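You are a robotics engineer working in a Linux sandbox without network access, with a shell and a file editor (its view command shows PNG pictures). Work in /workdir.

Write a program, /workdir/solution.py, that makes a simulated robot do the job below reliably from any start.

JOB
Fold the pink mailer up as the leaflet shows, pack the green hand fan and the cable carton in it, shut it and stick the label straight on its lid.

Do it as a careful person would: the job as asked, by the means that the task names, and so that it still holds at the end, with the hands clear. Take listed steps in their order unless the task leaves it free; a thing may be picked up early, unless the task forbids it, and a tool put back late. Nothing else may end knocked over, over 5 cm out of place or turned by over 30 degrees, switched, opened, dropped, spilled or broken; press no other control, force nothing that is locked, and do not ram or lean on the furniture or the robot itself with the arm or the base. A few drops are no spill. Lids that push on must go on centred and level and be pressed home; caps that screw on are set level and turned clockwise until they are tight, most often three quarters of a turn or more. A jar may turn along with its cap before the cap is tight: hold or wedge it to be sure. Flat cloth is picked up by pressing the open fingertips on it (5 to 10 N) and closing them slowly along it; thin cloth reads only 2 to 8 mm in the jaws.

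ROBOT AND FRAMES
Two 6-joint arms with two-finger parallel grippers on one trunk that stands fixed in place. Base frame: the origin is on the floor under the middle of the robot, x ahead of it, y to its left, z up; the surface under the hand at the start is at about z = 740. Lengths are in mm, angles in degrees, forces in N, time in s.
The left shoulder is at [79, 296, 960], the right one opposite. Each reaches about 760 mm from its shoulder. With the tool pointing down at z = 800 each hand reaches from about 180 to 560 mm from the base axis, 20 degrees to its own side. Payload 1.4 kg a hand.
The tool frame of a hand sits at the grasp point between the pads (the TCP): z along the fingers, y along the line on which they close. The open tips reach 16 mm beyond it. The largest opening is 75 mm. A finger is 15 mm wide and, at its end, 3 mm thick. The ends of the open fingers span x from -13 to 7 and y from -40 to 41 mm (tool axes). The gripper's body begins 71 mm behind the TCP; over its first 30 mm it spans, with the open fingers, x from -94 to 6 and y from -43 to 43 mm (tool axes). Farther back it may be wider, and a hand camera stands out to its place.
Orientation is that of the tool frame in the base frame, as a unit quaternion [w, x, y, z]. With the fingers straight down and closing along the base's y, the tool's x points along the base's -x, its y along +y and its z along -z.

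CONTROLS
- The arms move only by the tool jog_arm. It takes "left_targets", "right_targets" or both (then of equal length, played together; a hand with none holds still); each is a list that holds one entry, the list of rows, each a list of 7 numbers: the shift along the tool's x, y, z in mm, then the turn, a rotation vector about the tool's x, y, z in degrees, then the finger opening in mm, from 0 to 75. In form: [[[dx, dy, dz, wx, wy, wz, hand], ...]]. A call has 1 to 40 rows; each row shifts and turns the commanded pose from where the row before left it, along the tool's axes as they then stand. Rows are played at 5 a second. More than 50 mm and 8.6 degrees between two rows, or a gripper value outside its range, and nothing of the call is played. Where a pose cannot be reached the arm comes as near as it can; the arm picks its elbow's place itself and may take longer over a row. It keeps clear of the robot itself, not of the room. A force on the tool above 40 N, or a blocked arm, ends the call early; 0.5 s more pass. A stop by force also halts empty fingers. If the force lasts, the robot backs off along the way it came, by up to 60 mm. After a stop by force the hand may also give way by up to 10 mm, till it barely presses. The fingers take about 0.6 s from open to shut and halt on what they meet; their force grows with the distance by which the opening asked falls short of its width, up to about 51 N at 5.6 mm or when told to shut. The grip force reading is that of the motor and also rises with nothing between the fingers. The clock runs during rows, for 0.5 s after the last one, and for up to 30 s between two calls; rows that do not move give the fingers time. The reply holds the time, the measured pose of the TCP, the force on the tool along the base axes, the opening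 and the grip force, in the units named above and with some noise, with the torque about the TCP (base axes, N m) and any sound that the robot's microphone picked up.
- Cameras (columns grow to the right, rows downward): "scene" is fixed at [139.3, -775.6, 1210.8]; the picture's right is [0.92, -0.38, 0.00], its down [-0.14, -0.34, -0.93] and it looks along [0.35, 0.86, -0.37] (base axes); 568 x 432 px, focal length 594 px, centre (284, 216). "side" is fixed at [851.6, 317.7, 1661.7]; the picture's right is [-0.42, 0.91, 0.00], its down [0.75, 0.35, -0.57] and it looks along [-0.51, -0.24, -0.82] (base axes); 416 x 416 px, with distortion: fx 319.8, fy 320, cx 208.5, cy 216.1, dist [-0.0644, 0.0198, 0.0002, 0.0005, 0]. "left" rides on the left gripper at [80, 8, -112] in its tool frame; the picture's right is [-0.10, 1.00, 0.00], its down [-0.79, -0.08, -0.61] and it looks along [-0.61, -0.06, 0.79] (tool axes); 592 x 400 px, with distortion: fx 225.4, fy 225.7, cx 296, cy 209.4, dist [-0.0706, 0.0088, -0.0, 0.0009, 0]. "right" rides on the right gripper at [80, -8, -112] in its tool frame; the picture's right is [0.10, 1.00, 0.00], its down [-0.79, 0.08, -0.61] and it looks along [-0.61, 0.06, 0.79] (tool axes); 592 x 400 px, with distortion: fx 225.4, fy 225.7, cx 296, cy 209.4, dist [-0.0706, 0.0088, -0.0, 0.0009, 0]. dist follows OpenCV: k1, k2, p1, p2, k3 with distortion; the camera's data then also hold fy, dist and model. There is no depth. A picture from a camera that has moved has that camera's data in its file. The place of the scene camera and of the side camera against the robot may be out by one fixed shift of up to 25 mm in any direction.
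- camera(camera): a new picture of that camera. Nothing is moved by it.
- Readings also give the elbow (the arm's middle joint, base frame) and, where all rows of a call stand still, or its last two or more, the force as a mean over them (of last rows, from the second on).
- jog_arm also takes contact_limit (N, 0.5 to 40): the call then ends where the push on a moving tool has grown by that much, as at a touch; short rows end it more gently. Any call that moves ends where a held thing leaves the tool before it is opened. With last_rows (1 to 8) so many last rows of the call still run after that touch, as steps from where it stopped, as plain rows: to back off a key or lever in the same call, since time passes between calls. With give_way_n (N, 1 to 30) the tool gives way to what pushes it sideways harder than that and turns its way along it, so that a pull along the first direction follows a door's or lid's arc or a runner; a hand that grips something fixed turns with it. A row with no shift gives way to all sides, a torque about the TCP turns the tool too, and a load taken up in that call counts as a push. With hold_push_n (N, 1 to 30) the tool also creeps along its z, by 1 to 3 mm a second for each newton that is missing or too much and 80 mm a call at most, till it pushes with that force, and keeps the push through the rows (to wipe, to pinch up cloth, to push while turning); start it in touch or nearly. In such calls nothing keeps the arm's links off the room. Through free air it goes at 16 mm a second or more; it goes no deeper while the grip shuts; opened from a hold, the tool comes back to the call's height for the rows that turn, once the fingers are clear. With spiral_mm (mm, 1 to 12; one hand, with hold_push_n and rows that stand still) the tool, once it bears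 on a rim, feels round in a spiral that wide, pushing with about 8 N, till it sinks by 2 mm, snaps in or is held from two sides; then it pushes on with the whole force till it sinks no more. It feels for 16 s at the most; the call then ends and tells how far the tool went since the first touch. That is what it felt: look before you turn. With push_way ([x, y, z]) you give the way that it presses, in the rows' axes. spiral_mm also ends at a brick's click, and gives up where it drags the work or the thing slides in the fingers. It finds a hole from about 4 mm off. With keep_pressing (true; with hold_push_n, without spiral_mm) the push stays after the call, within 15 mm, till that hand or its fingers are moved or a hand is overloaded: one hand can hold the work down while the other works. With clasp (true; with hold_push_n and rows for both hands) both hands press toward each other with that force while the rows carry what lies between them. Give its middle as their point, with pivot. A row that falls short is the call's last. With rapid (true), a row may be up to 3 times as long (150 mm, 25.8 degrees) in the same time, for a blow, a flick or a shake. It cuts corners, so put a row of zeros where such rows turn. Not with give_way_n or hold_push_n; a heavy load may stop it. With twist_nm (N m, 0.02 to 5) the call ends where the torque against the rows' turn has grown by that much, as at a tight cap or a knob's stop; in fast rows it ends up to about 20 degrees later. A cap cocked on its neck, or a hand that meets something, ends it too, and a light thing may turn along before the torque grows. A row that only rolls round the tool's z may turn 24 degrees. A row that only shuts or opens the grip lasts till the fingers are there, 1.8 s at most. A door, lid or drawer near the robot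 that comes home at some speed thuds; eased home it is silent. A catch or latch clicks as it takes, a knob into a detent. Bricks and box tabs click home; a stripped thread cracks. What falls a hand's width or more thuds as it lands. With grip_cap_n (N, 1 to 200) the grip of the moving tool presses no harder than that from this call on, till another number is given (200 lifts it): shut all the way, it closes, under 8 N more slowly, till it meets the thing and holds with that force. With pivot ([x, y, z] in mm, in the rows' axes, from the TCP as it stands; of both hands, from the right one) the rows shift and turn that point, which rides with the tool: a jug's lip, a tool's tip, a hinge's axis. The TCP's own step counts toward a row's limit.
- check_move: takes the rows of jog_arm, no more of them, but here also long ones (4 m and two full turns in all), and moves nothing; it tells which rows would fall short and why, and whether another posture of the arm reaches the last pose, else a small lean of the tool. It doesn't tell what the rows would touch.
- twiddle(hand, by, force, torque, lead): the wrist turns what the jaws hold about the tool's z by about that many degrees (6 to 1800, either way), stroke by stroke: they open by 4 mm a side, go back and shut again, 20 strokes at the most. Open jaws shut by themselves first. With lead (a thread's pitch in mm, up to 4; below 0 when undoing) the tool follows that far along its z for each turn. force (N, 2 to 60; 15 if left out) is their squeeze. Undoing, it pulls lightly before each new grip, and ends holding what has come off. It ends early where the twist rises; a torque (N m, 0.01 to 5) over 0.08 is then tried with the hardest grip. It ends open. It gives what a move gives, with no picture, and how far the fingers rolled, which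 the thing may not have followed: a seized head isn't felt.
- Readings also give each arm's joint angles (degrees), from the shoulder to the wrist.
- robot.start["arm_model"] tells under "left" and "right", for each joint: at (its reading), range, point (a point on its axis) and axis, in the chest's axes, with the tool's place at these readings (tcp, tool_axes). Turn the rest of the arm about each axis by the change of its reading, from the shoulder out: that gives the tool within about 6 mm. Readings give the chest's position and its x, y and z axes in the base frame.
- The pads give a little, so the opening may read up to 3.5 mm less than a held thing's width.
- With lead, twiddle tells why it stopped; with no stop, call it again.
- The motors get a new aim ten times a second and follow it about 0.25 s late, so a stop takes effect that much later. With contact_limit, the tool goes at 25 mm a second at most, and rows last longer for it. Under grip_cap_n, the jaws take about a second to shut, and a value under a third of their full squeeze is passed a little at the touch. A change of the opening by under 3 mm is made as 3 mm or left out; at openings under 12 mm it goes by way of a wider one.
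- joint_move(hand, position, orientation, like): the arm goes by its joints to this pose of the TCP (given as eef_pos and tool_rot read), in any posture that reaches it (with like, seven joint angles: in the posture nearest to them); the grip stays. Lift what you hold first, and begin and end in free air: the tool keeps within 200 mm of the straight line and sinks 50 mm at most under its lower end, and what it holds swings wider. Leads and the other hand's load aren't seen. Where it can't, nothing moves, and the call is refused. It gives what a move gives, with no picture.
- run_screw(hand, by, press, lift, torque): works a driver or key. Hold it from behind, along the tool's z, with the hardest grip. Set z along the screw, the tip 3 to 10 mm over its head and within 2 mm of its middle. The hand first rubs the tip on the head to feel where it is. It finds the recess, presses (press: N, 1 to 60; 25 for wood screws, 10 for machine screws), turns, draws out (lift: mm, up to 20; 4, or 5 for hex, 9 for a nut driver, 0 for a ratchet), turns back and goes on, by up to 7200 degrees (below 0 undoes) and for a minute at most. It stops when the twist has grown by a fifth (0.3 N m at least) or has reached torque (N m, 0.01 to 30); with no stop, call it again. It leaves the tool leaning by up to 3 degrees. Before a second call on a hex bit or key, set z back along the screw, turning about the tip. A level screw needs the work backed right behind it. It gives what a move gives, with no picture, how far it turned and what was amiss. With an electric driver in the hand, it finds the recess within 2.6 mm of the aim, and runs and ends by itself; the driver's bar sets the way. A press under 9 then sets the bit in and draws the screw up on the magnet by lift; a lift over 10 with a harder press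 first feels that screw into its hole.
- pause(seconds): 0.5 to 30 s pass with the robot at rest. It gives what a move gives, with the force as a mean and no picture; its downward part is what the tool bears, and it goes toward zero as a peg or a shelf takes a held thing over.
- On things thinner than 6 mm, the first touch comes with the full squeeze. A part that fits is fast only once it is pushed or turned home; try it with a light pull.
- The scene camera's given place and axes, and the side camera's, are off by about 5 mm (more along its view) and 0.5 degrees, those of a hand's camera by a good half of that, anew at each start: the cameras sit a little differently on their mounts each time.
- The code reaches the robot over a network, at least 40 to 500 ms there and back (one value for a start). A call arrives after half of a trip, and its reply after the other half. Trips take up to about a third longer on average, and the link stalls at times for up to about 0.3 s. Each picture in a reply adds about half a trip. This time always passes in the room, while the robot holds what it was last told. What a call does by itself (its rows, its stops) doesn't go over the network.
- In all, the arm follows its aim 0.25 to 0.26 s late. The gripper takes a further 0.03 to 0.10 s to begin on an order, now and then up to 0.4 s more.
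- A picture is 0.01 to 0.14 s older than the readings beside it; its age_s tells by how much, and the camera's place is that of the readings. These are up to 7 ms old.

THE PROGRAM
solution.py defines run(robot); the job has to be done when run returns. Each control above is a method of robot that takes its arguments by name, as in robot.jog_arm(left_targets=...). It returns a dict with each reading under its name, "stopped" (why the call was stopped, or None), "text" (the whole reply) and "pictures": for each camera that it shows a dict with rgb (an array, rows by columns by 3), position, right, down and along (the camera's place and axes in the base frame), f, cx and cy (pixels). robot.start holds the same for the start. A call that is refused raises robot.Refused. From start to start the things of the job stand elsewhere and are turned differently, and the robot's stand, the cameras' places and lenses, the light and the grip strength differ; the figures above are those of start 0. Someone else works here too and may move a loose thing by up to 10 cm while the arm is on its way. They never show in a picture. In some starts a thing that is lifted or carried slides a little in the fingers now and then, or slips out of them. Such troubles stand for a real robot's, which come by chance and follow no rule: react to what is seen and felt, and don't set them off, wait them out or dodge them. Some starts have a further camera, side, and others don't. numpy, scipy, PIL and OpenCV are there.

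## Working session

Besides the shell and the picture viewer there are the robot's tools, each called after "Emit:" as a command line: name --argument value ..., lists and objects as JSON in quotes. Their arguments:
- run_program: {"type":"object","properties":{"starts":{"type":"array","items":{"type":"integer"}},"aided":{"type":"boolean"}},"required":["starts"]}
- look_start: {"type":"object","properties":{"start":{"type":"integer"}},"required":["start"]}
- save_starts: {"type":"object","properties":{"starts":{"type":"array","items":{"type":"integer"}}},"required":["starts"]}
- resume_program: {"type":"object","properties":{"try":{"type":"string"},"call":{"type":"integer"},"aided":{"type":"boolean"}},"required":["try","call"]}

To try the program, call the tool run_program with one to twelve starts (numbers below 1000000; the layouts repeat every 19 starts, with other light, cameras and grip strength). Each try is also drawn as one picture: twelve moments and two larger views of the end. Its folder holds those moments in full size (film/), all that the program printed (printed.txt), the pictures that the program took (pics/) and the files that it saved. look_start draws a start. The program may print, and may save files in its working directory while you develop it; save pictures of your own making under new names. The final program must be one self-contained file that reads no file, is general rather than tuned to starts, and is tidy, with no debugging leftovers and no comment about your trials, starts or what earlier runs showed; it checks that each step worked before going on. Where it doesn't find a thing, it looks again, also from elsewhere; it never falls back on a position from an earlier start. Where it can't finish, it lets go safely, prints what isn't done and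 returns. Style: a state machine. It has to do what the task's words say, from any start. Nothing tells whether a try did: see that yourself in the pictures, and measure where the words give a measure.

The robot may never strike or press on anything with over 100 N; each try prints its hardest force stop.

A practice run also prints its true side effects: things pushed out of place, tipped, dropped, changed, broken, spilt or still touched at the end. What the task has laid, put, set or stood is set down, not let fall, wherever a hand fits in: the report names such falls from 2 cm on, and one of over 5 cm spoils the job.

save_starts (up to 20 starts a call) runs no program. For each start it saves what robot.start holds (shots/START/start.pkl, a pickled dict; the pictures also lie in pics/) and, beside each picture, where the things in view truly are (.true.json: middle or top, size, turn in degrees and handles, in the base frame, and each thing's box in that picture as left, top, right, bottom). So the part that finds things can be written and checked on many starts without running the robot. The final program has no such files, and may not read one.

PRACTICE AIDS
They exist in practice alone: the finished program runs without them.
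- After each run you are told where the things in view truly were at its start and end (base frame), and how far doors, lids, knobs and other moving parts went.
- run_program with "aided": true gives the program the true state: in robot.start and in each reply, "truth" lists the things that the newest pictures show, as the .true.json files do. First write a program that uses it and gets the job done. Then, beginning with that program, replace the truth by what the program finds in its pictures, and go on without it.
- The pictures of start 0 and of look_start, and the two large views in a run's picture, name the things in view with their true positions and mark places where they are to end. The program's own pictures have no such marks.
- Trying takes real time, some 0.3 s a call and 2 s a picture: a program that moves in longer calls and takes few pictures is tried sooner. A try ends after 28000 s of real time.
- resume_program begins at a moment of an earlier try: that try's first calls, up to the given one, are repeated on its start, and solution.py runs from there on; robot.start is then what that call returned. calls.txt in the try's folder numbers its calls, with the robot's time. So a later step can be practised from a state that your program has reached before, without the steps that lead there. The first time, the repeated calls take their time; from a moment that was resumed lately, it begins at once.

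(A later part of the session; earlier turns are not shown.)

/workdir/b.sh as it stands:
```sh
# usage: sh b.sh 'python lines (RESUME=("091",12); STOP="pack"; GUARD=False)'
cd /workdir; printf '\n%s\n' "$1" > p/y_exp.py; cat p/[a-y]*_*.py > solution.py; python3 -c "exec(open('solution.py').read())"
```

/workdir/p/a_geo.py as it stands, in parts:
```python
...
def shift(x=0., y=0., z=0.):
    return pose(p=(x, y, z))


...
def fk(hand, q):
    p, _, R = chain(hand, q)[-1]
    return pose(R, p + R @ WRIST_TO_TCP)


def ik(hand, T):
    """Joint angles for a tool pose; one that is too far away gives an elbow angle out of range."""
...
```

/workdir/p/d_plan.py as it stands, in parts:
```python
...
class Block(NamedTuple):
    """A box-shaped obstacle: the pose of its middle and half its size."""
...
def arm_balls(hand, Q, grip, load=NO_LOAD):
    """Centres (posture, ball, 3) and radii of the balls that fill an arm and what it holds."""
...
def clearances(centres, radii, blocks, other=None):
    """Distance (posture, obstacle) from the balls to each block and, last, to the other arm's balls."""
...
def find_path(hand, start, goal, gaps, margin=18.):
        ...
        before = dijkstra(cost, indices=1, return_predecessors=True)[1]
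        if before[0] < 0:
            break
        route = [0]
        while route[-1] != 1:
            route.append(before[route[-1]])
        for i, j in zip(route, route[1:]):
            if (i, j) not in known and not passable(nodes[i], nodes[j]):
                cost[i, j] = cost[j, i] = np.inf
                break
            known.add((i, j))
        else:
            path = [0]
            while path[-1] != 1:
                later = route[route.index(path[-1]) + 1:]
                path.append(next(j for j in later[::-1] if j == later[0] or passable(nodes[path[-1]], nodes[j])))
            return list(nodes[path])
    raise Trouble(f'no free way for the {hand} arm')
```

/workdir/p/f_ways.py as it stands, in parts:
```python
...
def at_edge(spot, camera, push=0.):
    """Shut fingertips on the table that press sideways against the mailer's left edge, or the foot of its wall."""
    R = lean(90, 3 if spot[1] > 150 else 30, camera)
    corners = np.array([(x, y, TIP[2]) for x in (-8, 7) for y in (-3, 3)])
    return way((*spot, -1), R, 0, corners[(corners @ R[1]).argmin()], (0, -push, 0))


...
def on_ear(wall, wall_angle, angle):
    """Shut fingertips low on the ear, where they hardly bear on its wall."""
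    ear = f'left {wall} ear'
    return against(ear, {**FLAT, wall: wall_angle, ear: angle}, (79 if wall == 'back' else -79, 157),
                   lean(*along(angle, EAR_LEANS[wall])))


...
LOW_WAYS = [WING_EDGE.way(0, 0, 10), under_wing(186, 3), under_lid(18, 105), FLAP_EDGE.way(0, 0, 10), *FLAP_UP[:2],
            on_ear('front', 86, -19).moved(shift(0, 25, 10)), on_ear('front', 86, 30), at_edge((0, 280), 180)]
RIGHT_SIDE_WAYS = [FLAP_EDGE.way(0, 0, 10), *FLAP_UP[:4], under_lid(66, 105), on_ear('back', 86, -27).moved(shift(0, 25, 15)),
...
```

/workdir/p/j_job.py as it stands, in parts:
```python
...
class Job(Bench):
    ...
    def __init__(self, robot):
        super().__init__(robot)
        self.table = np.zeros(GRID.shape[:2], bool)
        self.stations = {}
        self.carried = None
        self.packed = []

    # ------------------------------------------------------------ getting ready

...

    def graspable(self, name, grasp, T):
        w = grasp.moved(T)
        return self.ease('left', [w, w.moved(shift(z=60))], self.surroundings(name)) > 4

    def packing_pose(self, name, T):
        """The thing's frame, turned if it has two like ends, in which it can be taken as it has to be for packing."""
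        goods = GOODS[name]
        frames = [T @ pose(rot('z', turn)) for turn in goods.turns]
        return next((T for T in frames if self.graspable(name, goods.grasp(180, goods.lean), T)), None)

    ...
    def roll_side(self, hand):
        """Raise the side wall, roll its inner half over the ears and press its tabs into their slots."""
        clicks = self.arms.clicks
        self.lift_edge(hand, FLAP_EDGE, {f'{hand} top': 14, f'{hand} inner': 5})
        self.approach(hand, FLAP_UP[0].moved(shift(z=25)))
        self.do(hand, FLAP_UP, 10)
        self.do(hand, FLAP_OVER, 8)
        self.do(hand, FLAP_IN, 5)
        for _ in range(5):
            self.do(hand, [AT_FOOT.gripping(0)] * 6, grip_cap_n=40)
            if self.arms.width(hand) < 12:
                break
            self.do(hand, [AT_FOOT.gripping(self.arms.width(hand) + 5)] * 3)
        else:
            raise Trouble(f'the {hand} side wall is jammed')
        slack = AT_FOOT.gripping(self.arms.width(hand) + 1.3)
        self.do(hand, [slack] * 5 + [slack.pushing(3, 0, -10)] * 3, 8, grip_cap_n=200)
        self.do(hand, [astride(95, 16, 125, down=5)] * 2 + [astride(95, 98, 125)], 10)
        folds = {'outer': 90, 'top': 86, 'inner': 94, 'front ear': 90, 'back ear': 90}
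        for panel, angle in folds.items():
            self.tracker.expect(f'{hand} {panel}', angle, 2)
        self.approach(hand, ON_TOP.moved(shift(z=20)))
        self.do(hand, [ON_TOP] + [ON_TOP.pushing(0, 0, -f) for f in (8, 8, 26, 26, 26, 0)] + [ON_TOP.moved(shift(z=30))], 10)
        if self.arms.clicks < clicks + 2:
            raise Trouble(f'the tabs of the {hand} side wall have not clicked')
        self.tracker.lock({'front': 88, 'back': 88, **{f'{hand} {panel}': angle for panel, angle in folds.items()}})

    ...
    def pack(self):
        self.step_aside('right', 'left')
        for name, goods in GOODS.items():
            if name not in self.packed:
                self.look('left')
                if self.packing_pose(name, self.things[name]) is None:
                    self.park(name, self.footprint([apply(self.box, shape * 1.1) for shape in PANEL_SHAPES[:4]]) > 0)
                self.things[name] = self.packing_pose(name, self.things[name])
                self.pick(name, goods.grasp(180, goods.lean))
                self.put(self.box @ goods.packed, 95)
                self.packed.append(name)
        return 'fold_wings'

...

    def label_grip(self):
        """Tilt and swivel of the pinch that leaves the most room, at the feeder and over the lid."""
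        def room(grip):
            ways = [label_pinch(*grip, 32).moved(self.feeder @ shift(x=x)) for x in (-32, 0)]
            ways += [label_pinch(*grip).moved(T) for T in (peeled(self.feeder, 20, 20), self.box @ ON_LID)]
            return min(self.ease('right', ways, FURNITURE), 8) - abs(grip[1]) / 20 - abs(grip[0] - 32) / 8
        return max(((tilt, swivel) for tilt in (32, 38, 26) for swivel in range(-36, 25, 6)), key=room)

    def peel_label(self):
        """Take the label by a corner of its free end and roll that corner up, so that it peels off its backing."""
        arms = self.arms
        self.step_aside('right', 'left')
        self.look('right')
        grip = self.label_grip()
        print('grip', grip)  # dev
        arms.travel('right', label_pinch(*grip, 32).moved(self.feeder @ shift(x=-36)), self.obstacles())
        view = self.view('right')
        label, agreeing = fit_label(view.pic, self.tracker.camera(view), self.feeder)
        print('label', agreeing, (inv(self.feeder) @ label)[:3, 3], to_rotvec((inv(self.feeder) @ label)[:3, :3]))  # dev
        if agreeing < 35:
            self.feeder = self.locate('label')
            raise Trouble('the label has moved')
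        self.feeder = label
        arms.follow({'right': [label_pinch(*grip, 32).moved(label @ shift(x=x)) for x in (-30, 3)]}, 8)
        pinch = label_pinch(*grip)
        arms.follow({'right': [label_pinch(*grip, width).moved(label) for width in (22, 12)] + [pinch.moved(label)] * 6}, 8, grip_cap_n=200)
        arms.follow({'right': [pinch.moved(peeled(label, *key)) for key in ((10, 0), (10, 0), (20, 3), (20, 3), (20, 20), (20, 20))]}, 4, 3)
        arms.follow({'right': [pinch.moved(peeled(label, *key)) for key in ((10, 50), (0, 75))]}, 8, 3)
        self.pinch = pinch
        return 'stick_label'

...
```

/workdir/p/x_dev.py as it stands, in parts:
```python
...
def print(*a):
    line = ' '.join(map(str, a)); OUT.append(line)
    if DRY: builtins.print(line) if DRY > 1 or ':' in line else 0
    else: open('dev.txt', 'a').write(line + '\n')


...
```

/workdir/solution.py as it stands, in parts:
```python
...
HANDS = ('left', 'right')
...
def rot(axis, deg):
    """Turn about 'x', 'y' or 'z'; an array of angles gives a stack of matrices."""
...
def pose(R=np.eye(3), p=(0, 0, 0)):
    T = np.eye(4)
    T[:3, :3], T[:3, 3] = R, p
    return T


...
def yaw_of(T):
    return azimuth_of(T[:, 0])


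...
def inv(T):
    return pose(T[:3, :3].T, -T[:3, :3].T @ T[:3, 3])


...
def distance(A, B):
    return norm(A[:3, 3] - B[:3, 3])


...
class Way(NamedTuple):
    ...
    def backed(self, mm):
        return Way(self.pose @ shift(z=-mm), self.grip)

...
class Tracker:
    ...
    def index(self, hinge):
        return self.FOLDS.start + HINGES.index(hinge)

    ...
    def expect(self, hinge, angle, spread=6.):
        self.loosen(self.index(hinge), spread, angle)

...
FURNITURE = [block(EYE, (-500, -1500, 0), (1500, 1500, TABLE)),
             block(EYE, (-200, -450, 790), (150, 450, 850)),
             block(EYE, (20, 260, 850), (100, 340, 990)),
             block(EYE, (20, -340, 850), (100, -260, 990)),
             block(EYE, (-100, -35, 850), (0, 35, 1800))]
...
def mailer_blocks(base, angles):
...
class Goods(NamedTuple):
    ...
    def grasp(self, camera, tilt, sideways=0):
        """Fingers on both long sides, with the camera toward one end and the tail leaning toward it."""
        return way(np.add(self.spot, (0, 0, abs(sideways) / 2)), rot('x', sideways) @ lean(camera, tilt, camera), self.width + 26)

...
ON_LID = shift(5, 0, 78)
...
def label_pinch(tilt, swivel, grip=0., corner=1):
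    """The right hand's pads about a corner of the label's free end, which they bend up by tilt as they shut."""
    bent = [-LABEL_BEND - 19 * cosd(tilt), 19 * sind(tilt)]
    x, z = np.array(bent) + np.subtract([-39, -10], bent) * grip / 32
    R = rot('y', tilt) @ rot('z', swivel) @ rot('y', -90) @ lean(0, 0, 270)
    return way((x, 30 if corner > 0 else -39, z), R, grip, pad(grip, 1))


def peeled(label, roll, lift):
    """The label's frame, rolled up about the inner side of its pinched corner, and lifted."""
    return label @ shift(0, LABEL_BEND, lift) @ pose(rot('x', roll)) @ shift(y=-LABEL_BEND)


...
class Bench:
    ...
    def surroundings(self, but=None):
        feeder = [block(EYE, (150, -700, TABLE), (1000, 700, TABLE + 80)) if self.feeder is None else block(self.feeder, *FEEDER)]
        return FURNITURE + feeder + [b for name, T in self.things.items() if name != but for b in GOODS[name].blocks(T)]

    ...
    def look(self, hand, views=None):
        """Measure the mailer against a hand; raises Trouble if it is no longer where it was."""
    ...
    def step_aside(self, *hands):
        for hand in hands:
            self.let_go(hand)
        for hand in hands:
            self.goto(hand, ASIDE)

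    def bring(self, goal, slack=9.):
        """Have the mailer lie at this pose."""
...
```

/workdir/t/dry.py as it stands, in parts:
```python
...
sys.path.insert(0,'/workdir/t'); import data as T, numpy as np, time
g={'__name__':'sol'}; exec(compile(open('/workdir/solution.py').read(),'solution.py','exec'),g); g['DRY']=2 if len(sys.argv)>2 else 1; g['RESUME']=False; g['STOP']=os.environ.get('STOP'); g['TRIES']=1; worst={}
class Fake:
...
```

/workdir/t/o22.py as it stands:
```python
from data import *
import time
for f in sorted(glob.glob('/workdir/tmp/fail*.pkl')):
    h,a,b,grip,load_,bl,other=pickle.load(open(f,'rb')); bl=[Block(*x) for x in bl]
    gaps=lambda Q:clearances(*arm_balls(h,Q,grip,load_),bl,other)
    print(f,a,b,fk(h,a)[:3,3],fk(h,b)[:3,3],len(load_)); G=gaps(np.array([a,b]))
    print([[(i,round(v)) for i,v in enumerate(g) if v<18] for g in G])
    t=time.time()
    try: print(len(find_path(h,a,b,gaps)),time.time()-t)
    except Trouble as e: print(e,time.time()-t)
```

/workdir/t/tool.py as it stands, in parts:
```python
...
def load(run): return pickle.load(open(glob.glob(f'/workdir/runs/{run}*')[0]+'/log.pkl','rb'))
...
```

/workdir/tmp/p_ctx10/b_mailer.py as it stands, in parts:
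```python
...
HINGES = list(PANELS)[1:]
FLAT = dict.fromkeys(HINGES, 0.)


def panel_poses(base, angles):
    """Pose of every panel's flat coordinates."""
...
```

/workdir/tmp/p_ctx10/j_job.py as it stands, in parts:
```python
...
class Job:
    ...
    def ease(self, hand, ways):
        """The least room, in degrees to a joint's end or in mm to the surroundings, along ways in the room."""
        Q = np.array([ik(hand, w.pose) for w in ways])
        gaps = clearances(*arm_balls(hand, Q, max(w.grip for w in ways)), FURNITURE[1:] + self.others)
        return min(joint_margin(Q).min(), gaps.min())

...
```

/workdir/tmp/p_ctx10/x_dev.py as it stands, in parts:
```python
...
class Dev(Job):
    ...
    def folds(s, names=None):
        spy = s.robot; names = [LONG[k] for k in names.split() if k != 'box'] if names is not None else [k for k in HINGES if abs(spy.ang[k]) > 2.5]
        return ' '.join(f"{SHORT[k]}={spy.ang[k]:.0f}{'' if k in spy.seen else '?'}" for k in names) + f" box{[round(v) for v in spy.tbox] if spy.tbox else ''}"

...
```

```bash
cd /workdir/t; cat > o23.py <<'E'
from data import *
h,a,b,grip,load_,bl,other=pickle.load(open('/workdir/tmp/fail1.pkl','rb')); bl=[Block(*x) for x in bl]
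gaps=lambda Q:clearances(*arm_balls(h,Q,grip,load_),bl,other)
print(len(bl),gaps(np.array([a,b])).round())
for T in (fk(h,a),fk(h,b)):
  for d in ((0,0,15),(-15,0,15),(-60,0,15),(-60,70,15),(-60,150,15),(-60,240,15),(-120,0,80),(0,0,90)):
    q=ik(h,shift(*d)@T); g=gaps(q[None])[0]; print(d,q,[(i,round(v)) for i,v in enumerate(g) if v<18])
E
python3 o23.py
```

```text
26 [[ 45. 287. 257. 676. 460. 617. 203. 145. 202. 137. 107. 111. 168. 136.  87.  47. 133. 136. 140. 348. 336. 309. 347. 339. 333. 332. 390.]
 [100. 164. 217. 353. 217. 308. 225.  97.  34.  44.  16.  20.  34.  36.  47.  67.  36.  32.  32.  33.  37.  23.  51.  34.  30.  30.  97.]]
(0, 0, 15) [-18.4  54.2  60.6  65.2  90.   41.6] []
(-15, 0, 15) [-19.   50.3  67.8  61.9  90.   41. ] []
(-60, 0, 15) [-21.   40.5  85.3  54.2  90.   39. ] []
(-60, 70, 15) [-29.2  47.2  73.5  59.3  90.   30.8] []
(-60, 150, 15) [-37.3  59.8  50.   70.2  90.   22.7] []
(-60, 240, 15) [ -44.6   78.8 -115.1  216.3   90.    15.4] [(2, -39)]
(-120, 0, 80) [-24.3  24.   95.8  60.1  90.   35.7] []
(0, 0, 90) [-18.4  52.9  46.   81.2  90.   41.6] []
(0, 0, 15) [ 36.7  16.6 108.2  47.2  96.  -53.7] [(10, 17)]
(-15, 0, 15) [ 38.3  14.2 111.2  46.6  96.2 -52.2] []
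(-60, 0, 15) [ 43.7   7.4 119.5  45.8  96.9 -46.8] []
(-60, 70, 15) [ 32.1  -2.1 129.6  44.   95.3 -58.3] []
(-60, 150, 15) [ 14.2  -9.7 136.3  43.7  92.4 -76. ] []
(-60, 240, 15) [ -9.5 -10.6 137.1  43.7  88.4 -99.4] []
(-120, 0, 80) [ 53.   -4.8 116.6  62.2  98.  -37.4] []
(0, 0, 90) [ 36.7  13.   95.2  63.7  96.  -53.7] []
```

```bash
cd /workdir; python3 - <<'E'
p='p/d_plan.py'; s=open(p).read()
s=s.replace("""                cost[i, j] = cost[j, i] = np.inf
""","""                cost[i, j] = cost[j, i] = np.inf
                cost[[i, j]] += 25
""")
open(p,'w').write(s)
E
cd t; python3 o22.py
```

```text
/workdir/tmp/fail1.pkl [-18.4  55.1  62.3  62.5  90.   41.6] [ 36.7  17.9 110.2  43.9  96.  -53.7] [495. 414. 811.] [362.5 140.  870.6] 19
[[], [(10, 16)]]
4 3.4425172805786133
/workdir/tmp/fail12.pkl [ 42.9  23.3  98.9  50.4  96.8 -47.6] [ -1.9  36.9  94.4  31.7 115.1  54.3] [362.5  90.  885.6] [506.  353.1 817.9] 0
[[], [(15, -7)]]
4 4.375287055969238
/workdir/tmp/fail16.pkl [-11.4  51.1  69.9  59.   90.   48.6] [ 45.   27.4  96.5  49.   97.1 -45.4] [495. 354. 811.] [362.5  70.  870.6] 19
[[], [(10, 16)]]
4 3.3292760848999023
/workdir/tmp/fail5.pkl [-16.6  51.9  68.4  59.7  90.   73.4] [ 48.   32.   89.3  51.9  97.4 -42.4] [510. 390. 811.] [362.5  40.  870.6] 19
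[[], [(10, 16)]]
4 3.2681171894073486
```

```bash
cd /workdir; python3 - <<'E'
p='p/b_mailer.py'; s=open(p).read()
s=s.replace("""FLAT = dict.fromkeys(HINGES, 0.)
""","""FLAT = dict.fromkeys(HINGES, 0.)
ROLLED = {'outer': 90, 'top': 86, 'inner': 94, 'front ear': 90, 'back ear': 90}
OPEN_BOX = {**FLAT, 'front': 88, 'back': 88, **{f'{hand} {panel}': angle for hand in HANDS for panel, angle in ROLLED.items()}}
""")
open(p,'w').write(s)
p='p/f_ways.py'; s=open(p).read()
s=s.replace("""on_ear('front', 86, -19).moved(shift(0, 25, 10)), on_ear('front', 86, 30), at_edge((0, 280), 180)]""",
"""on_ear('front', 86, -19).moved(shift(0, 25, 10)), on_ear('front', 86, 62).backed(50),
            *(on_ear('front', 86, angle) for angle in (-19, 10, 40, 70)), at_edge((0, 280), 180)]""")
open(p,'w').write(s)
p='p/j_job.py'; s=open(p).read()
s=s.replace("""    def graspable(self, name, grasp, T):
        w = grasp.moved(T)
        return self.ease('left', [w, w.moved(shift(z=60))], self.surroundings(name)) > 4
""","""    def graspable(self, name, grasp, T, blocks=()):
        w = grasp.moved(T)
        return self.ease('left', [w, w.moved(shift(z=60))], [*self.surroundings(name), *blocks]) > 4
""")
s=s.replace("""        return next((T for T in frames if self.graspable(name, goods.grasp(180, goods.lean), T)), None)""",
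"""        box = [Block(b.pose, b.half + 8) for b in mailer_blocks(self.stations['far'], OPEN_BOX)]
        return next((T for T in frames if self.graspable(name, goods.grasp(180, goods.lean), T, box)), None)""")
s=s.replace("""        folds = {'outer': 90, 'top': 86, 'inner': 94, 'front ear': 90, 'back ear': 90}
        for panel, angle in folds.items():
            self.tracker.expect(f'{hand} {panel}', angle, 2)
""","""        folds = {f'{hand} {panel}': angle for panel, angle in ROLLED.items()}
        for hinge, angle in folds.items():
            self.tracker.expect(hinge, angle, 2)
""")
s=s.replace("""{'front': 88, 'back': 88, **{f'{hand} {panel}': angle for panel, angle in folds.items()}})""","""{'front': 88, 'back': 88, **folds})""")
s=s.replace("""        self.packed = []
""","""        self.packed = []
        self.pinch = None
""")
a=s.index("    def label_grip(self):"); b=s.index("    def peel_label(self):")
s=s[:a]+'''    def label_grip(self):
        """Tilt and swivel of a pinch that has room at the feeder and over the lid, and where the box has to lie for it."""
        def merit(option):
            grip, box = option
            ways = [label_pinch(*grip, 32).moved(self.feeder @ shift(x=x)) for x in (-36, 0)]
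            ways += [label_pinch(*grip).moved(T) for T in (peeled(self.feeder, 20, 20), box @ ON_LID, box @ ON_LID @ shift(-45, 0, 40))]
            moved = distance(box, self.box) + 2 * abs(yaw_of(inv(box) @ self.box))
            return min(self.ease('right', ways, FURNITURE), 8) - abs(grip[1]) / 20 - abs(grip[0] - 32) / 8 - 3 * (moved > 1) - moved / 60
        boxes = [self.box @ pose(rot('z', yaw), (x, y, 0)) for x in (0, 35) for y in (0, -40, -80) for yaw in (0, 12)]
        return max((((tilt, swivel), box) for tilt in (32, 38, 26) for swivel in range(-36, 25, 6) for box in boxes), key=merit)

'''+s[b:]
s=s.replace("""        self.step_aside('right', 'left')
        self.look('right')
        grip = self.label_grip()
        print('grip', grip)  # dev
""","""        grip, box = self.label_grip()
        print('grip', grip, box[:2, 3], round(yaw_of(box)))  # dev
        self.bring(box)
        self.step_aside('right', 'left')
        self.look('right')
""")
open(p,'w').write(s)
E
sh b.sh 'STOP="raise_back_wall"'; cp solution.py tmp/dry_solution.py; sed -i "s#open('/workdir/solution.py')#open(os.environ.get('SOL','/workdir/solution.py'))#" t/dry.py
(SOL=tmp/dry_solution.py python3 t/dry.py 1,3,5,7 > tmp/dry1.txt 2>&1 &); (SOL=tmp/dry_solution.py python3 t/dry.py 9,12,16,4,11,13 > tmp/dry2.txt 2>&1 &)
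```

```text
(no output)
```

Emit:
run_program --starts '[0,2,3,6,10,15]' --aided true

```text
start 0: the program ran to its end; ended at 127 s after 77 calls; force stops 0; side effects: none; picture: runs/091_start0/film.png
truly, at the start (base frame, mm): pink mailer middle [327.0, -46.0, 741.0], turned -95.0 degrees; green hand fan middle [279.0, 425.0, 761.0], turned 143.0 degrees; pink mailer inside top [331.0, -46.0, 743.0], turned -95.0 degrees; cable carton middle [506.0, 403.0, 749.0], turned -171.0 degrees; label middle [492.0, -310.0, 815.0], turned -108.0 degrees; pink mailer front wall middle [228.0, -37.0, 741.0], turned to 0.0 degrees (shut 90.0, open 0.0); pink mailer left front ear middle [242.0, 100.0, 741.0], turned to -0.0 degrees (shut 90.0, open 0.0); pink mailer right front ear middle [217.0, -174.0, 741.0], turned to -0.0 degrees (shut 90.0, open 0.0); pink mailer left inner wall middle [348.0, 185.0, 741.0], turned to 0.0 degrees (shut 90.0, open 0.0); pink mailer left outer wall middle [341.0, 104.0, 741.0], turned to 0.0 degrees (shut 90.0, open 0.0); pink mailer back wall middle [425.0, -55.0, 741.0], turned to -0.0 degrees (shut 90.0, open 0.0); pink mailer right outer wall middle [313.0, -196.0, 741.0], turned to -0.0 degrees (shut 90.0, open 0.0); pink mailer left wall top middle [345.0, 145.0, 741.0], turned to 0.0 degrees (shut 90.0, open 0.0); pink mailer right wall top middle [309.0, -237.0, 741.0], turned to 0.0 degrees (shut 90.0, open 0.0); pink mailer left back ear middle [437.0, 82.0, 741.0], turned to 0.0 degrees (shut 90.0, open 0.0); pink mailer right back ear middle [411.0, -192.0, 741.0], turned to 0.0 degrees (shut 90.0, open 0.0)
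truly, at the end (base frame, mm): pink mailer middle [317.0, 13.0, 742.0], turned -90.0 degrees; green hand fan middle [227.0, 420.0, 761.0], turned -1.0 degrees; pink mailer inside top [321.0, 13.0, 743.0], turned -90.0 degrees; cable carton middle [506.0, 403.0, 749.0], turned -171.0 degrees; label middle [492.0, -310.0, 815.0], turned -108.0 degrees; pink mailer front wall middle [221.0, 14.0, 755.0], turned to 21.2 degrees (shut 90.0, open 0.0); pink mailer right front ear middle [221.0, -124.0, 754.0], turned to 0.1 degrees (shut 90.0, open 0.0); pink mailer right outer wall middle [317.0, -138.0, 742.0], turned to 0.2 degrees (shut 90.0, open 0.0); pink mailer right wall top middle [317.0, -179.0, 742.0], turned to -0.0 degrees (shut 90.0, open 0.0); pink mailer left front ear middle [223.0, 151.0, 754.0], turned to 0.0 degrees (shut 90.0, open 0.0); pink mailer left lid wing middle [514.0, 140.0, 753.0], turned to 23.5 degrees (shut 90.0, open 0.0); pink mailer back wall middle [417.0, 13.0, 742.0], turned to -0.5 degrees (shut 90.0, open 0.0); pink mailer left back ear middle [416.0, 150.0, 742.0], turned to 0.0 degrees (shut 90.0, open 0.0); pink mailer right back ear middle [414.0, -125.0, 742.0], turned to 0.1 degrees (shut 90.0, open 0.0); pink mailer left outer wall middle [318.0, 164.0, 742.0], turned to 0.2 degrees (shut 90.0, open 0.0); pink mailer right inner wall middle [316.0, -219.0, 742.0], turned to -0.0 degrees (shut 90.0, open 0.0)
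truly, parts that move: pink mailer front wall turns from 90 (shut) to 0 (open) degrees: 0 at the start, 0 to 65.2 on the way, 21.2 at the end; pink mailer left front ear turns from 90 (shut) to 0 (open) degrees: -0 at the start, -0 to -0 on the way, 0 at the end; pink mailer right front ear turns from 90 (shut) to 0 (open) degrees: -0 at the start, -0 to 0.1 on the way, 0.1 at the end; pink mailer left inner wall turns from 90 (shut) to 0 (open) degrees: 0 at the start, 0 to 0.1 on the way, 0 at the end; pink mailer left outer wall turns from 90 (shut) to 0 (open) degrees: 0 at the start, 0 to 0.8 on the way, 0.2 at the end; pink mailer back wall turns from 90 (shut) to 0 (open) degrees: -0 at the start, -1.2 to 4.4 on the way, -0.5 at the end; pink mailer right outer wall turns from 90 (shut) to 0 (open) degrees: -0 at the start, -0 to 1.3 on the way, 0.2 at the end; pink mailer left wall top turns from 90 (shut) to 0 (open) degrees: 0 at the start, 0 to 0 on the way, 0 at the end
done raise_back_wall t=126 0 troubles

start 2: the program ran to its end; ended at 179 s after 99 calls; force stops 0; side effects: none; picture: runs/091_start2/film.png
truly, at the start (base frame, mm): pink mailer middle [318.0, -10.0, 741.0], turned -92.0 degrees; green hand fan middle [248.0, 391.0, 761.0], turned -166.0 degrees; pink mailer inside top [322.0, -10.0, 743.0], turned -92.0 degrees; cable carton middle [532.0, 304.0, 749.0], turned -173.0 degrees; label middle [503.0, -377.0, 815.0], turned -97.0 degrees; pink mailer left inner wall middle [325.0, 222.0, 741.0], turned to 0.0 degrees (shut 90.0, open 0.0); pink mailer left wall top middle [324.0, 182.0, 741.0], turned to 0.0 degrees (shut 90.0, open 0.0); pink mailer left outer wall middle [322.0, 141.0, 741.0], turned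 to 0.0 degrees (shut 90.0, open 0.0); pink mailer left back ear middle [420.0, 125.0, 741.0], turned to 0.0 degrees (shut 90.0, open 0.0); pink mailer right front ear middle [216.0, -144.0, 741.0], turned to -0.0 degrees (shut 90.0, open 0.0); pink mailer right outer wall middle [313.0, -160.0, 741.0], turned to -0.0 degrees (shut 90.0, open 0.0); pink mailer left front ear middle [224.0, 131.0, 741.0], turned to -0.0 degrees (shut 90.0, open 0.0); pink mailer front wall middle [219.0, -7.0, 741.0], turned to 0.0 degrees (shut 90.0, open 0.0); pink mailer right wall top middle [312.0, -201.0, 741.0], turned to 0.0 degrees (shut 90.0, open 0.0); pink mailer right back ear middle [412.0, -150.0, 741.0], turned to 0.0 degrees (shut 90.0, open 0.0); pink mailer right inner wall middle [311.0, -242.0, 741.0], turned to 0.0 degrees (shut 90.0, open 0.0)
truly, at the end (base frame, mm): pink mailer middle [333.0, 12.0, 742.0], turned -89.0 degrees; green hand fan middle [242.0, 405.0, 761.0], turned -1.0 degrees; pink mailer inside top [337.0, 12.0, 743.0], turned -89.0 degrees; cable carton middle [540.0, 360.0, 749.0], turned -151.0 degrees; label middle [503.0, -377.0, 815.0], turned -97.0 degrees; pink mailer front wall middle [237.0, 10.0, 755.0], turned to 22.2 degrees (shut 90.0, open 0.0); pink mailer right front ear middle [241.0, -128.0, 755.0], turned to 0.1 degrees (shut 90.0, open 0.0); pink mailer right outer wall middle [336.0, -139.0, 742.0], turned to 0.2 degrees (shut 90.0, open 0.0); pink mailer right wall top middle [337.0, -180.0, 742.0], turned to -0.0 degrees (shut 90.0, open 0.0); pink mailer left front ear middle [235.0, 148.0, 755.0], turned to 0.0 degrees (shut 90.0, open 0.0); pink mailer left lid wing middle [527.0, 144.0, 752.0], turned to 21.5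 degrees (shut 90.0, open 0.0); pink mailer back wall middle [432.0, 14.0, 742.0], turned to -0.6 degrees (shut 90.0, open 0.0); pink mailer left back ear middle [428.0, 152.0, 742.0], turned to 0.0 degrees (shut 90.0, open 0.0); pink mailer right back ear middle [434.0, -124.0, 742.0], turned to 0.1 degrees (shut 90.0, open 0.0); pink mailer right inner wall middle [338.0, -220.0, 742.0], turned to -0.0 degrees (shut 90.0, open 0.0); pink mailer left outer wall middle [330.0, 163.0, 742.0], turned to 0.2 degrees (shut 90.0, open 0.0)
truly, parts that move: pink mailer left inner wall turns from 90 (shut) to 0 (open) degrees: 0 at the start, 0 to 0.1 on the way, 0.1 at the end; pink mailer left wall top turns from 90 (shut) to 0 (open) degrees: 0 at the start, 0 to 0.1 on the way, 0 at the end; pink mailer left outer wall turns from 90 (shut) to 0 (open) degrees: 0 at the start, 0 to 0.7 on the way, 0.2 at the end; pink mailer left back ear turns from 90 (shut) to 0 (open) degrees: 0 at the start, 0 to 0 on the way, 0 at the end; pink mailer right front ear turns from 90 (shut) to 0 (open) degrees: -0 at the start, -0 to 0.1 on the way, 0.1 at the end; pink mailer right outer wall turns from 90 (shut) to 0 (open) degrees: -0 at the start, -0 to 1.5 on the way, 0.2 at the end; pink mailer left front ear turns from 90 (shut) to 0 (open) degrees: -0 at the start, -0 to -0 on the way, 0 at the end; pink mailer front wall turns from 90 (shut) to 0 (open) degrees: 0 at the start, 0 to 64.9 on the way, 22.2 at the end
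done raise_back_wall t=177 0 troubles

start 3: the program ran to its end; ended at 134 s after 90 calls; force stops 0; side effects: none; picture: runs/091_start3/film.png
truly, at the start (base frame, mm): pink mailer middle [410.0, 41.0, 742.0], turned -82.0 degrees; green hand fan middle [330.0, 285.0, 764.0], turned -86.0 degrees; pink mailer inside top [414.0, 42.0, 743.0], turned -82.0 degrees; cable carton middle [520.0, 351.0, 749.0], turned -24.0 degrees; label middle [479.0, -373.0, 815.0], turned -54.0 degrees; pink mailer front wall middle [312.0, 26.0, 741.0], turned to 0.0 degrees (shut 90.0, open 0.0); pink mailer right front ear middle [334.0, -110.0, 741.0], turned to 0.0 degrees (shut 90.0, open 0.0); pink mailer left front ear middle [293.0, 163.0, 741.0], turned to -0.0 degrees (shut 90.0, open 0.0); pink mailer left outer wall middle [388.0, 190.0, 741.0], turned to -0.0 degrees (shut 90.0, open 0.0); pink mailer left wall top middle [382.0, 231.0, 741.0], turned to -0.0 degrees (shut 90.0, open 0.0); pink mailer right outer wall middle [432.0, -108.0, 742.0], turned to -0.0 degrees (shut 90.0, open 0.0); pink mailer left inner wall middle [376.0, 271.0, 741.0], turned to -0.0 degrees (shut 90.0, open 0.0); pink mailer right wall top middle [438.0, -149.0, 742.0], turned to 0.0 degrees (shut 90.0, open 0.0); pink mailer right inner wall middle [444.0, -189.0, 742.0], turned to 0.0 degrees (shut 90.0, open 0.0); pink mailer left back ear middle [486.0, 192.0, 742.0], turned to -0.0 degrees (shut 90.0, open 0.0); pink mailer back wall middle [508.0, 56.0, 742.0], turned to -0.0 degrees (shut 90.0, open 0.0)
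truly, at the end (base frame, mm): pink mailer middle [318.0, 11.0, 742.0], turned -89.0 degrees; green hand fan middle [491.0, 500.0, 761.0], turned -122.0 degrees; pink mailer inside top [322.0, 11.0, 743.0], turned -89.0 degrees; cable carton middle [298.0, 482.0, 749.0], turned 59.0 degrees; label middle [479.0, -373.0, 815.0], turned -54.0 degrees; pink mailer front wall middle [222.0, 9.0, 755.0], turned to 21.0 degrees (shut 90.0, open 0.0); pink mailer right front ear middle [226.0, -128.0, 754.0], turned to 0.1 degrees (shut 90.0, open 0.0); pink mailer right outer wall middle [321.0, -140.0, 742.0], turned to 0.2 degrees (shut 90.0, open 0.0); pink mailer right wall top middle [322.0, -180.0, 742.0], turned to 0.0 degrees (shut 90.0, open 0.0); pink mailer left front ear middle [220.0, 147.0, 754.0], turned to 0.0 degrees (shut 90.0, open 0.0); pink mailer left lid wing middle [512.0, 143.0, 753.0], turned to 23.3 degrees (shut 90.0, open 0.0); pink mailer back wall middle [417.0, 13.0, 742.0], turned to -0.7 degrees (shut 90.0, open 0.0); pink mailer left back ear middle [413.0, 151.0, 742.0], turned to 0.0 degrees (shut 90.0, open 0.0); pink mailer right inner wall middle [323.0, -221.0, 742.0], turned to -0.0 degrees (shut 90.0, open 0.0); pink mailer right back ear middle [419.0, -124.0, 742.0], turned to 0.1 degrees (shut 90.0, open 0.0); pink mailer left outer wall middle [315.0, 162.0, 742.0], turned to 0.2 degrees (shut 90.0, open 0.0)
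truly, parts that move: pink mailer front wall turns from 90 (shut) to 0 (open) degrees: 0 at the start, 0 to 65.5 on the way, 21 at the end; pink mailer right front ear turns from 90 (shut) to 0 (open) degrees: 0 at the start, 0 to 0.1 on the way, 0.1 at the end; pink mailer left front ear turns from 90 (shut) to 0 (open) degrees: -0 at the start, -0 to -0 on the way, 0 at the end; pink mailer left outer wall turns from 90 (shut) to 0 (open) degrees: -0 at the start, -0 to 0.8 on the way, 0.2 at the end; pink mailer left wall top turns from 90 (shut) to 0 (open) degrees: -0 at the start, -0 to -0 on the way, 0 at the end; pink mailer right outer wall turns from 90 (shut) to 0 (open) degrees: -0 at the start, -0 to 1.3 on the way, 0.2 at the end; pink mailer left inner wall turns from 90 (shut) to 0 (open) degrees: -0 at the start, -0 to -0 on the way, -0 at the end; pink mailer right wall top turns from 90 (shut) to 0 (open) degrees: 0 at the start, 0 to 0 on the way, 0 at the end
done raise_back_wall t=134 0 troubles

start 6: the program ran to its end; ended at 193 s after 141 calls; force stops 0; side effects: none; picture: runs/091_start6/film.png
truly, at the start (base frame, mm): pink mailer middle [430.0, -28.0, 741.0], turned -84.0 degrees; green hand fan middle [728.0, 237.0, 761.0], turned 166.0 degrees; pink mailer inside top [434.0, -28.0, 743.0], turned -84.0 degrees; cable carton middle [593.0, 243.0, 749.0], turned -65.0 degrees; label middle [632.0, -412.0, 815.0], turned -70.0 degrees; pink mailer right front ear middle [346.0, -175.0, 741.0], turned to -0.0 degrees (shut 90.0, open 0.0); pink mailer front wall middle [331.0, -38.0, 741.0], turned to 0.0 degrees (shut 90.0, open 0.0); pink mailer right outer wall middle [444.0, -179.0, 741.0], turned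 to -0.0 degrees (shut 90.0, open 0.0); pink mailer right wall top middle [448.0, -219.0, 741.0], turned to 0.0 degrees (shut 90.0, open 0.0); pink mailer right inner wall middle [452.0, -259.0, 741.0], turned to 0.0 degrees (shut 90.0, open 0.0); pink mailer left front ear middle [319.0, 99.0, 741.0], turned to -0.0 degrees (shut 90.0, open 0.0); pink mailer right back ear middle [540.0, -156.0, 741.0], turned to 0.0 degrees (shut 90.0, open 0.0); pink mailer back wall middle [528.0, -19.0, 741.0], turned to -0.0 degrees (shut 90.0, open 0.0); pink mailer left outer wall middle [415.0, 122.0, 741.0], turned to 0.0 degrees (shut 90.0, open 0.0); pink mailer left wall top middle [411.0, 163.0, 741.0], turned to 0.0 degrees (shut 90.0, open 0.0); pink mailer left back ear middle [514.0, 118.0, 741.0], turned to 0.0 degrees (shut 90.0, open 0.0)
truly, at the end (base frame, mm): pink mailer middle [391.0, 12.0, 742.0], turned -89.0 degrees; green hand fan middle [450.0, 457.0, 761.0], turned -90.0 degrees; pink mailer inside top [395.0, 12.0, 743.0], turned -89.0 degrees; cable carton middle [586.0, 382.0, 749.0], turned -30.0 degrees; label middle [632.0, -412.0, 815.0], turned -70.0 degrees; pink mailer front wall middle [294.0, 11.0, 754.0], turned to 20.3 degrees (shut 90.0, open 0.0); pink mailer right front ear middle [297.0, -127.0, 754.0], turned to 0.2 degrees (shut 90.0, open 0.0); pink mailer right outer wall middle [393.0, -139.0, 742.0], turned to 0.2 degrees (shut 90.0, open 0.0); pink mailer right wall top middle [393.0, -180.0, 742.0], turned to -0.0 degrees (shut 90.0, open 0.0); pink mailer left front ear middle [294.0, 148.0, 754.0], turned to 0.1 degrees (shut 90.0, open 0.0); pink mailer left lid wing middle [586.0, 142.0, 753.0], turned to 23.1 degrees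 (shut 90.0, open 0.0); pink mailer left back ear middle [487.0, 151.0, 742.0], turned to 0.0 degrees (shut 90.0, open 0.0); pink mailer back wall middle [490.0, 13.0, 742.0], turned to -0.6 degrees (shut 90.0, open 0.0); pink mailer right inner wall middle [394.0, -220.0, 742.0], turned to -0.0 degrees (shut 90.0, open 0.0); pink mailer right back ear middle [490.0, -125.0, 742.0], turned to 0.1 degrees (shut 90.0, open 0.0); pink mailer left outer wall middle [389.0, 163.0, 742.0], turned to 0.2 degrees (shut 90.0, open 0.0)
truly, parts that move: pink mailer right front ear turns from 90 (shut) to 0 (open) degrees: -0 at the start, -0 to 0.2 on the way, 0.2 at the end; pink mailer front wall turns from 90 (shut) to 0 (open) degrees: 0 at the start, 0 to 63.5 on the way, 20.3 at the end; pink mailer right outer wall turns from 90 (shut) to 0 (open) degrees: -0 at the start, -0 to 1.1 on the way, 0.2 at the end; pink mailer right wall top turns from 90 (shut) to 0 (open) degrees: 0 at the start, 0 to 0 on the way, -0 at the end; pink mailer right inner wall turns from 90 (shut) to 0 (open) degrees: 0 at the start, 0 to 0 on the way, -0 at the end; pink mailer left front ear turns from 90 (shut) to 0 (open) degrees: -0 at the start, -0 to 0.1 on the way, 0.1 at the end; pink mailer right back ear turns from 90 (shut) to 0 (open) degrees: 0 at the start, 0 to 0.1 on the way, 0.1 at the end; pink mailer back wall turns from 90 (shut) to 0 (open) degrees: -0 at the start, -1.2 to 5.3 on the way, -0.6 at the end
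done raise_back_wall t=192 1 troubles

start 10: the program ran to its end; ended at 210 s after 117 calls; force stops 0; side effects: none; picture: runs/091_start10/film.png
truly, at the start (base frame, mm): pink mailer middle [442.0, -86.0, 741.0], turned -122.0 degrees; green hand fan middle [428.0, 334.0, 761.0], turned 174.0 degrees; pink mailer inside top [445.0, -88.0, 743.0], turned -122.0 degrees; cable carton middle [733.0, 152.0, 749.0], turned -118.0 degrees; label middle [629.0, -447.0, 815.0], turned -70.0 degrees; pink mailer left front ear middle [431.0, 83.0, 741.0], turned to -0.0 degrees (shut 90.0, open 0.0); pink mailer front wall middle [358.0, -34.0, 741.0], turned to 0.0 degrees (shut 90.0, open 0.0); pink mailer right front ear middle [287.0, -151.0, 741.0], turned to -0.0 degrees (shut 90.0, open 0.0); pink mailer right outer wall middle [363.0, -214.0, 741.0], turned to -0.0 degrees (shut 90.0, open 0.0); pink mailer right wall top middle [341.0, -249.0, 741.0], turned to 0.0 degrees (shut 90.0, open 0.0); pink mailer right inner wall middle [320.0, -283.0, 741.0], turned to 0.0 degrees (shut 90.0, open 0.0); pink mailer left outer wall middle [521.0, 43.0, 741.0], turned to 0.0 degrees (shut 90.0, open 0.0); pink mailer left wall top middle [543.0, 78.0, 741.0], turned to 0.0 degrees (shut 90.0, open 0.0); pink mailer right back ear middle [453.0, -254.0, 741.0], turned to 0.0 degrees (shut 90.0, open 0.0); pink mailer left inner wall middle [564.0, 112.0, 741.0], turned to 0.0 degrees (shut 90.0, open 0.0); pink mailer back wall middle [526.0, -138.0, 741.0], turned to -0.0 degrees (shut 90.0, open 0.0)
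truly, at the end (base frame, mm): pink mailer middle [389.0, 14.0, 742.0], turned -89.0 degrees; green hand fan middle [525.0, 405.0, 761.0], turned -120.0 degrees; pink mailer inside top [393.0, 14.0, 743.0], turned -89.0 degrees; cable carton middle [369.0, 444.0, 749.0], turned -1.0 degrees; label middle [629.0, -447.0, 815.0], turned -70.0 degrees; pink mailer front wall middle [292.0, 13.0, 754.0], turned to 20.5 degrees (shut 90.0, open 0.0); pink mailer right front ear middle [295.0, -125.0, 755.0], turned to 1.1 degrees (shut 90.0, open 0.0); pink mailer right outer wall middle [390.0, -137.0, 742.0], turned to 0.2 degrees (shut 90.0, open 0.0); pink mailer right wall top middle [391.0, -178.0, 742.0], turned to 0.0 degrees (shut 90.0, open 0.0); pink mailer left front ear middle [292.0, 151.0, 754.0], turned to 0.8 degrees (shut 90.0, open 0.0); pink mailer left lid wing middle [584.0, 144.0, 752.0], turned to 22.8 degrees (shut 90.0, open 0.0); pink mailer left back ear middle [485.0, 153.0, 742.0], turned to 0.0 degrees (shut 90.0, open 0.0); pink mailer back wall middle [488.0, 15.0, 742.0], turned to -0.7 degrees (shut 90.0, open 0.0); pink mailer right inner wall middle [391.0, -218.0, 742.0], turned to -0.0 degrees (shut 90.0, open 0.0); pink mailer right back ear middle [488.0, -123.0, 742.0], turned to 0.1 degrees (shut 90.0, open 0.0); pink mailer left outer wall middle [387.0, 165.0, 742.0], turned to 0.2 degrees (shut 90.0, open 0.0)
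truly, parts that move: pink mailer left front ear turns from 90 (shut) to 0 (open) degrees: -0 at the start, -0 to 0.9 on the way, 0.8 at the end; pink mailer front wall turns from 90 (shut) to 0 (open) degrees: 0 at the start, -0.1 to 63.2 on the way, 20.5 at the end; pink mailer right front ear turns from 90 (shut) to 0 (open) degrees: -0 at the start, -0 to 1.3 on the way, 1.1 at the end; pink mailer right outer wall turns from 90 (shut) to 0 (open) degrees: -0 at the start, -0 to 1.1 on the way, 0.2 at the end; pink mailer right wall top turns from 90 (shut) to 0 (open) degrees: 0 at the start, 0 to 0 on the way, 0 at the end; pink mailer right inner wall turns from 90 (shut) to 0 (open) degrees: 0 at the start, 0 to 0 on the way, -0 at the end; pink mailer left outer wall turns from 90 (shut) to 0 (open) degrees: 0 at the start, 0 to 0.4 on the way, 0.2 at the end; pink mailer left wall top turns from 90 (shut) to 0 (open) degrees: 0 at the start, 0 to 0 on the way, 0 at the end
done raise_back_wall t=208 0 troubles

start 15: the program ran to its end; ended at 224 s after 112 calls; force stops 0; side effects: none; picture: runs/091_start15/film.png
truly, at the start (base frame, mm): pink mailer middle [427.0, -104.0, 741.0], turned -97.0 degrees; green hand fan middle [533.0, 200.0, 761.0], turned -5.0 degrees; pink mailer inside top [431.0, -105.0, 743.0], turned -97.0 degrees; cable carton middle [346.0, 206.0, 749.0], turned -7.0 degrees; label middle [650.0, -397.0, 815.0], turned -119.0 degrees; pink mailer left front ear middle [347.0, 44.0, 741.0], turned to -0.0 degrees (shut 90.0, open 0.0); pink mailer left wall top middle [450.0, 86.0, 741.0], turned to 0.0 degrees (shut 90.0, open 0.0); pink mailer left outer wall middle [445.0, 46.0, 741.0], turned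 to -0.0 degrees (shut 90.0, open 0.0); pink mailer right front ear middle [314.0, -229.0, 741.0], turned to -0.0 degrees (shut 90.0, open 0.0); pink mailer left inner wall middle [455.0, 126.0, 741.0], turned to 0.0 degrees (shut 90.0, open 0.0); pink mailer right outer wall middle [409.0, -254.0, 741.0], turned to -0.0 degrees (shut 90.0, open 0.0); pink mailer right wall top middle [404.0, -295.0, 741.0], turned to 0.0 degrees (shut 90.0, open 0.0); pink mailer front wall middle [329.0, -92.0, 741.0], turned to 0.0 degrees (shut 90.0, open 0.0); pink mailer right inner wall middle [399.0, -335.0, 741.0], turned to 0.0 degrees (shut 90.0, open 0.0); pink mailer right back ear middle [508.0, -253.0, 741.0], turned to 0.0 degrees (shut 90.0, open 0.0); pink mailer left back ear middle [541.0, 21.0, 741.0], turned to 0.0 degrees (shut 90.0, open 0.0)
truly, at the end (base frame, mm): pink mailer middle [337.0, 15.0, 742.0], turned -89.0 degrees; green hand fan middle [365.0, 443.0, 761.0], turned -91.0 degrees; pink mailer inside top [341.0, 15.0, 743.0], turned -89.0 degrees; cable carton middle [509.0, 385.0, 749.0], turned 89.0 degrees; label middle [650.0, -397.0, 815.0], turned -119.0 degrees; pink mailer front wall middle [241.0, 14.0, 755.0], turned to 21.5 degrees (shut 90.0, open 0.0); pink mailer right front ear middle [244.0, -124.0, 755.0], turned to 0.2 degrees (shut 90.0, open 0.0); pink mailer right outer wall middle [339.0, -136.0, 742.0], turned to 0.1 degrees (shut 90.0, open 0.0); pink mailer right wall top middle [340.0, -177.0, 742.0], turned to 0.0 degrees (shut 90.0, open 0.0); pink mailer left lid wing middle [532.0, 146.0, 752.0], turned to 22.2 degrees (shut 90.0, open 0.0); pink mailer back wall middle [436.0, 17.0, 742.0], turned to -0.6 degrees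 (shut 90.0, open 0.0); pink mailer left back ear middle [433.0, 154.0, 742.0], turned to -0.0 degrees (shut 90.0, open 0.0); pink mailer right back ear middle [437.0, -121.0, 742.0], turned to 0.1 degrees (shut 90.0, open 0.0); pink mailer right inner wall middle [341.0, -217.0, 742.0], turned to -0.0 degrees (shut 90.0, open 0.0); pink mailer left outer wall middle [335.0, 166.0, 742.0], turned to 0.1 degrees (shut 90.0, open 0.0); pink mailer left inner wall middle [334.0, 247.0, 742.0], turned to 0.0 degrees (shut 90.0, open 0.0)
truly, parts that move: pink mailer left front ear turns from 90 (shut) to 0 (open) degrees: -0 at the start, -0 to 0.1 on the way, 0.1 at the end; pink mailer left wall top turns from 90 (shut) to 0 (open) degrees: 0 at the start, 0 to 0.1 on the way, 0.1 at the end; pink mailer left outer wall turns from 90 (shut) to 0 (open) degrees: -0 at the start, -0 to 0.4 on the way, 0.1 at the end; pink mailer right front ear turns from 90 (shut) to 0 (open) degrees: -0 at the start, -0 to 0.2 on the way, 0.2 at the end; pink mailer left inner wall turns from 90 (shut) to 0 (open) degrees: 0 at the start, 0 to 0 on the way, 0 at the end; pink mailer right outer wall turns from 90 (shut) to 0 (open) degrees: -0 at the start, -0 to 0.8 on the way, 0.1 at the end; pink mailer right wall top turns from 90 (shut) to 0 (open) degrees: 0 at the start, 0 to 0 on the way, 0 at the end; pink mailer front wall turns from 90 (shut) to 0 (open) degrees: 0 at the start, 0 to 63.1 on the way, 21.5 at the end
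done raise_back_wall t=221 0 troubles
```

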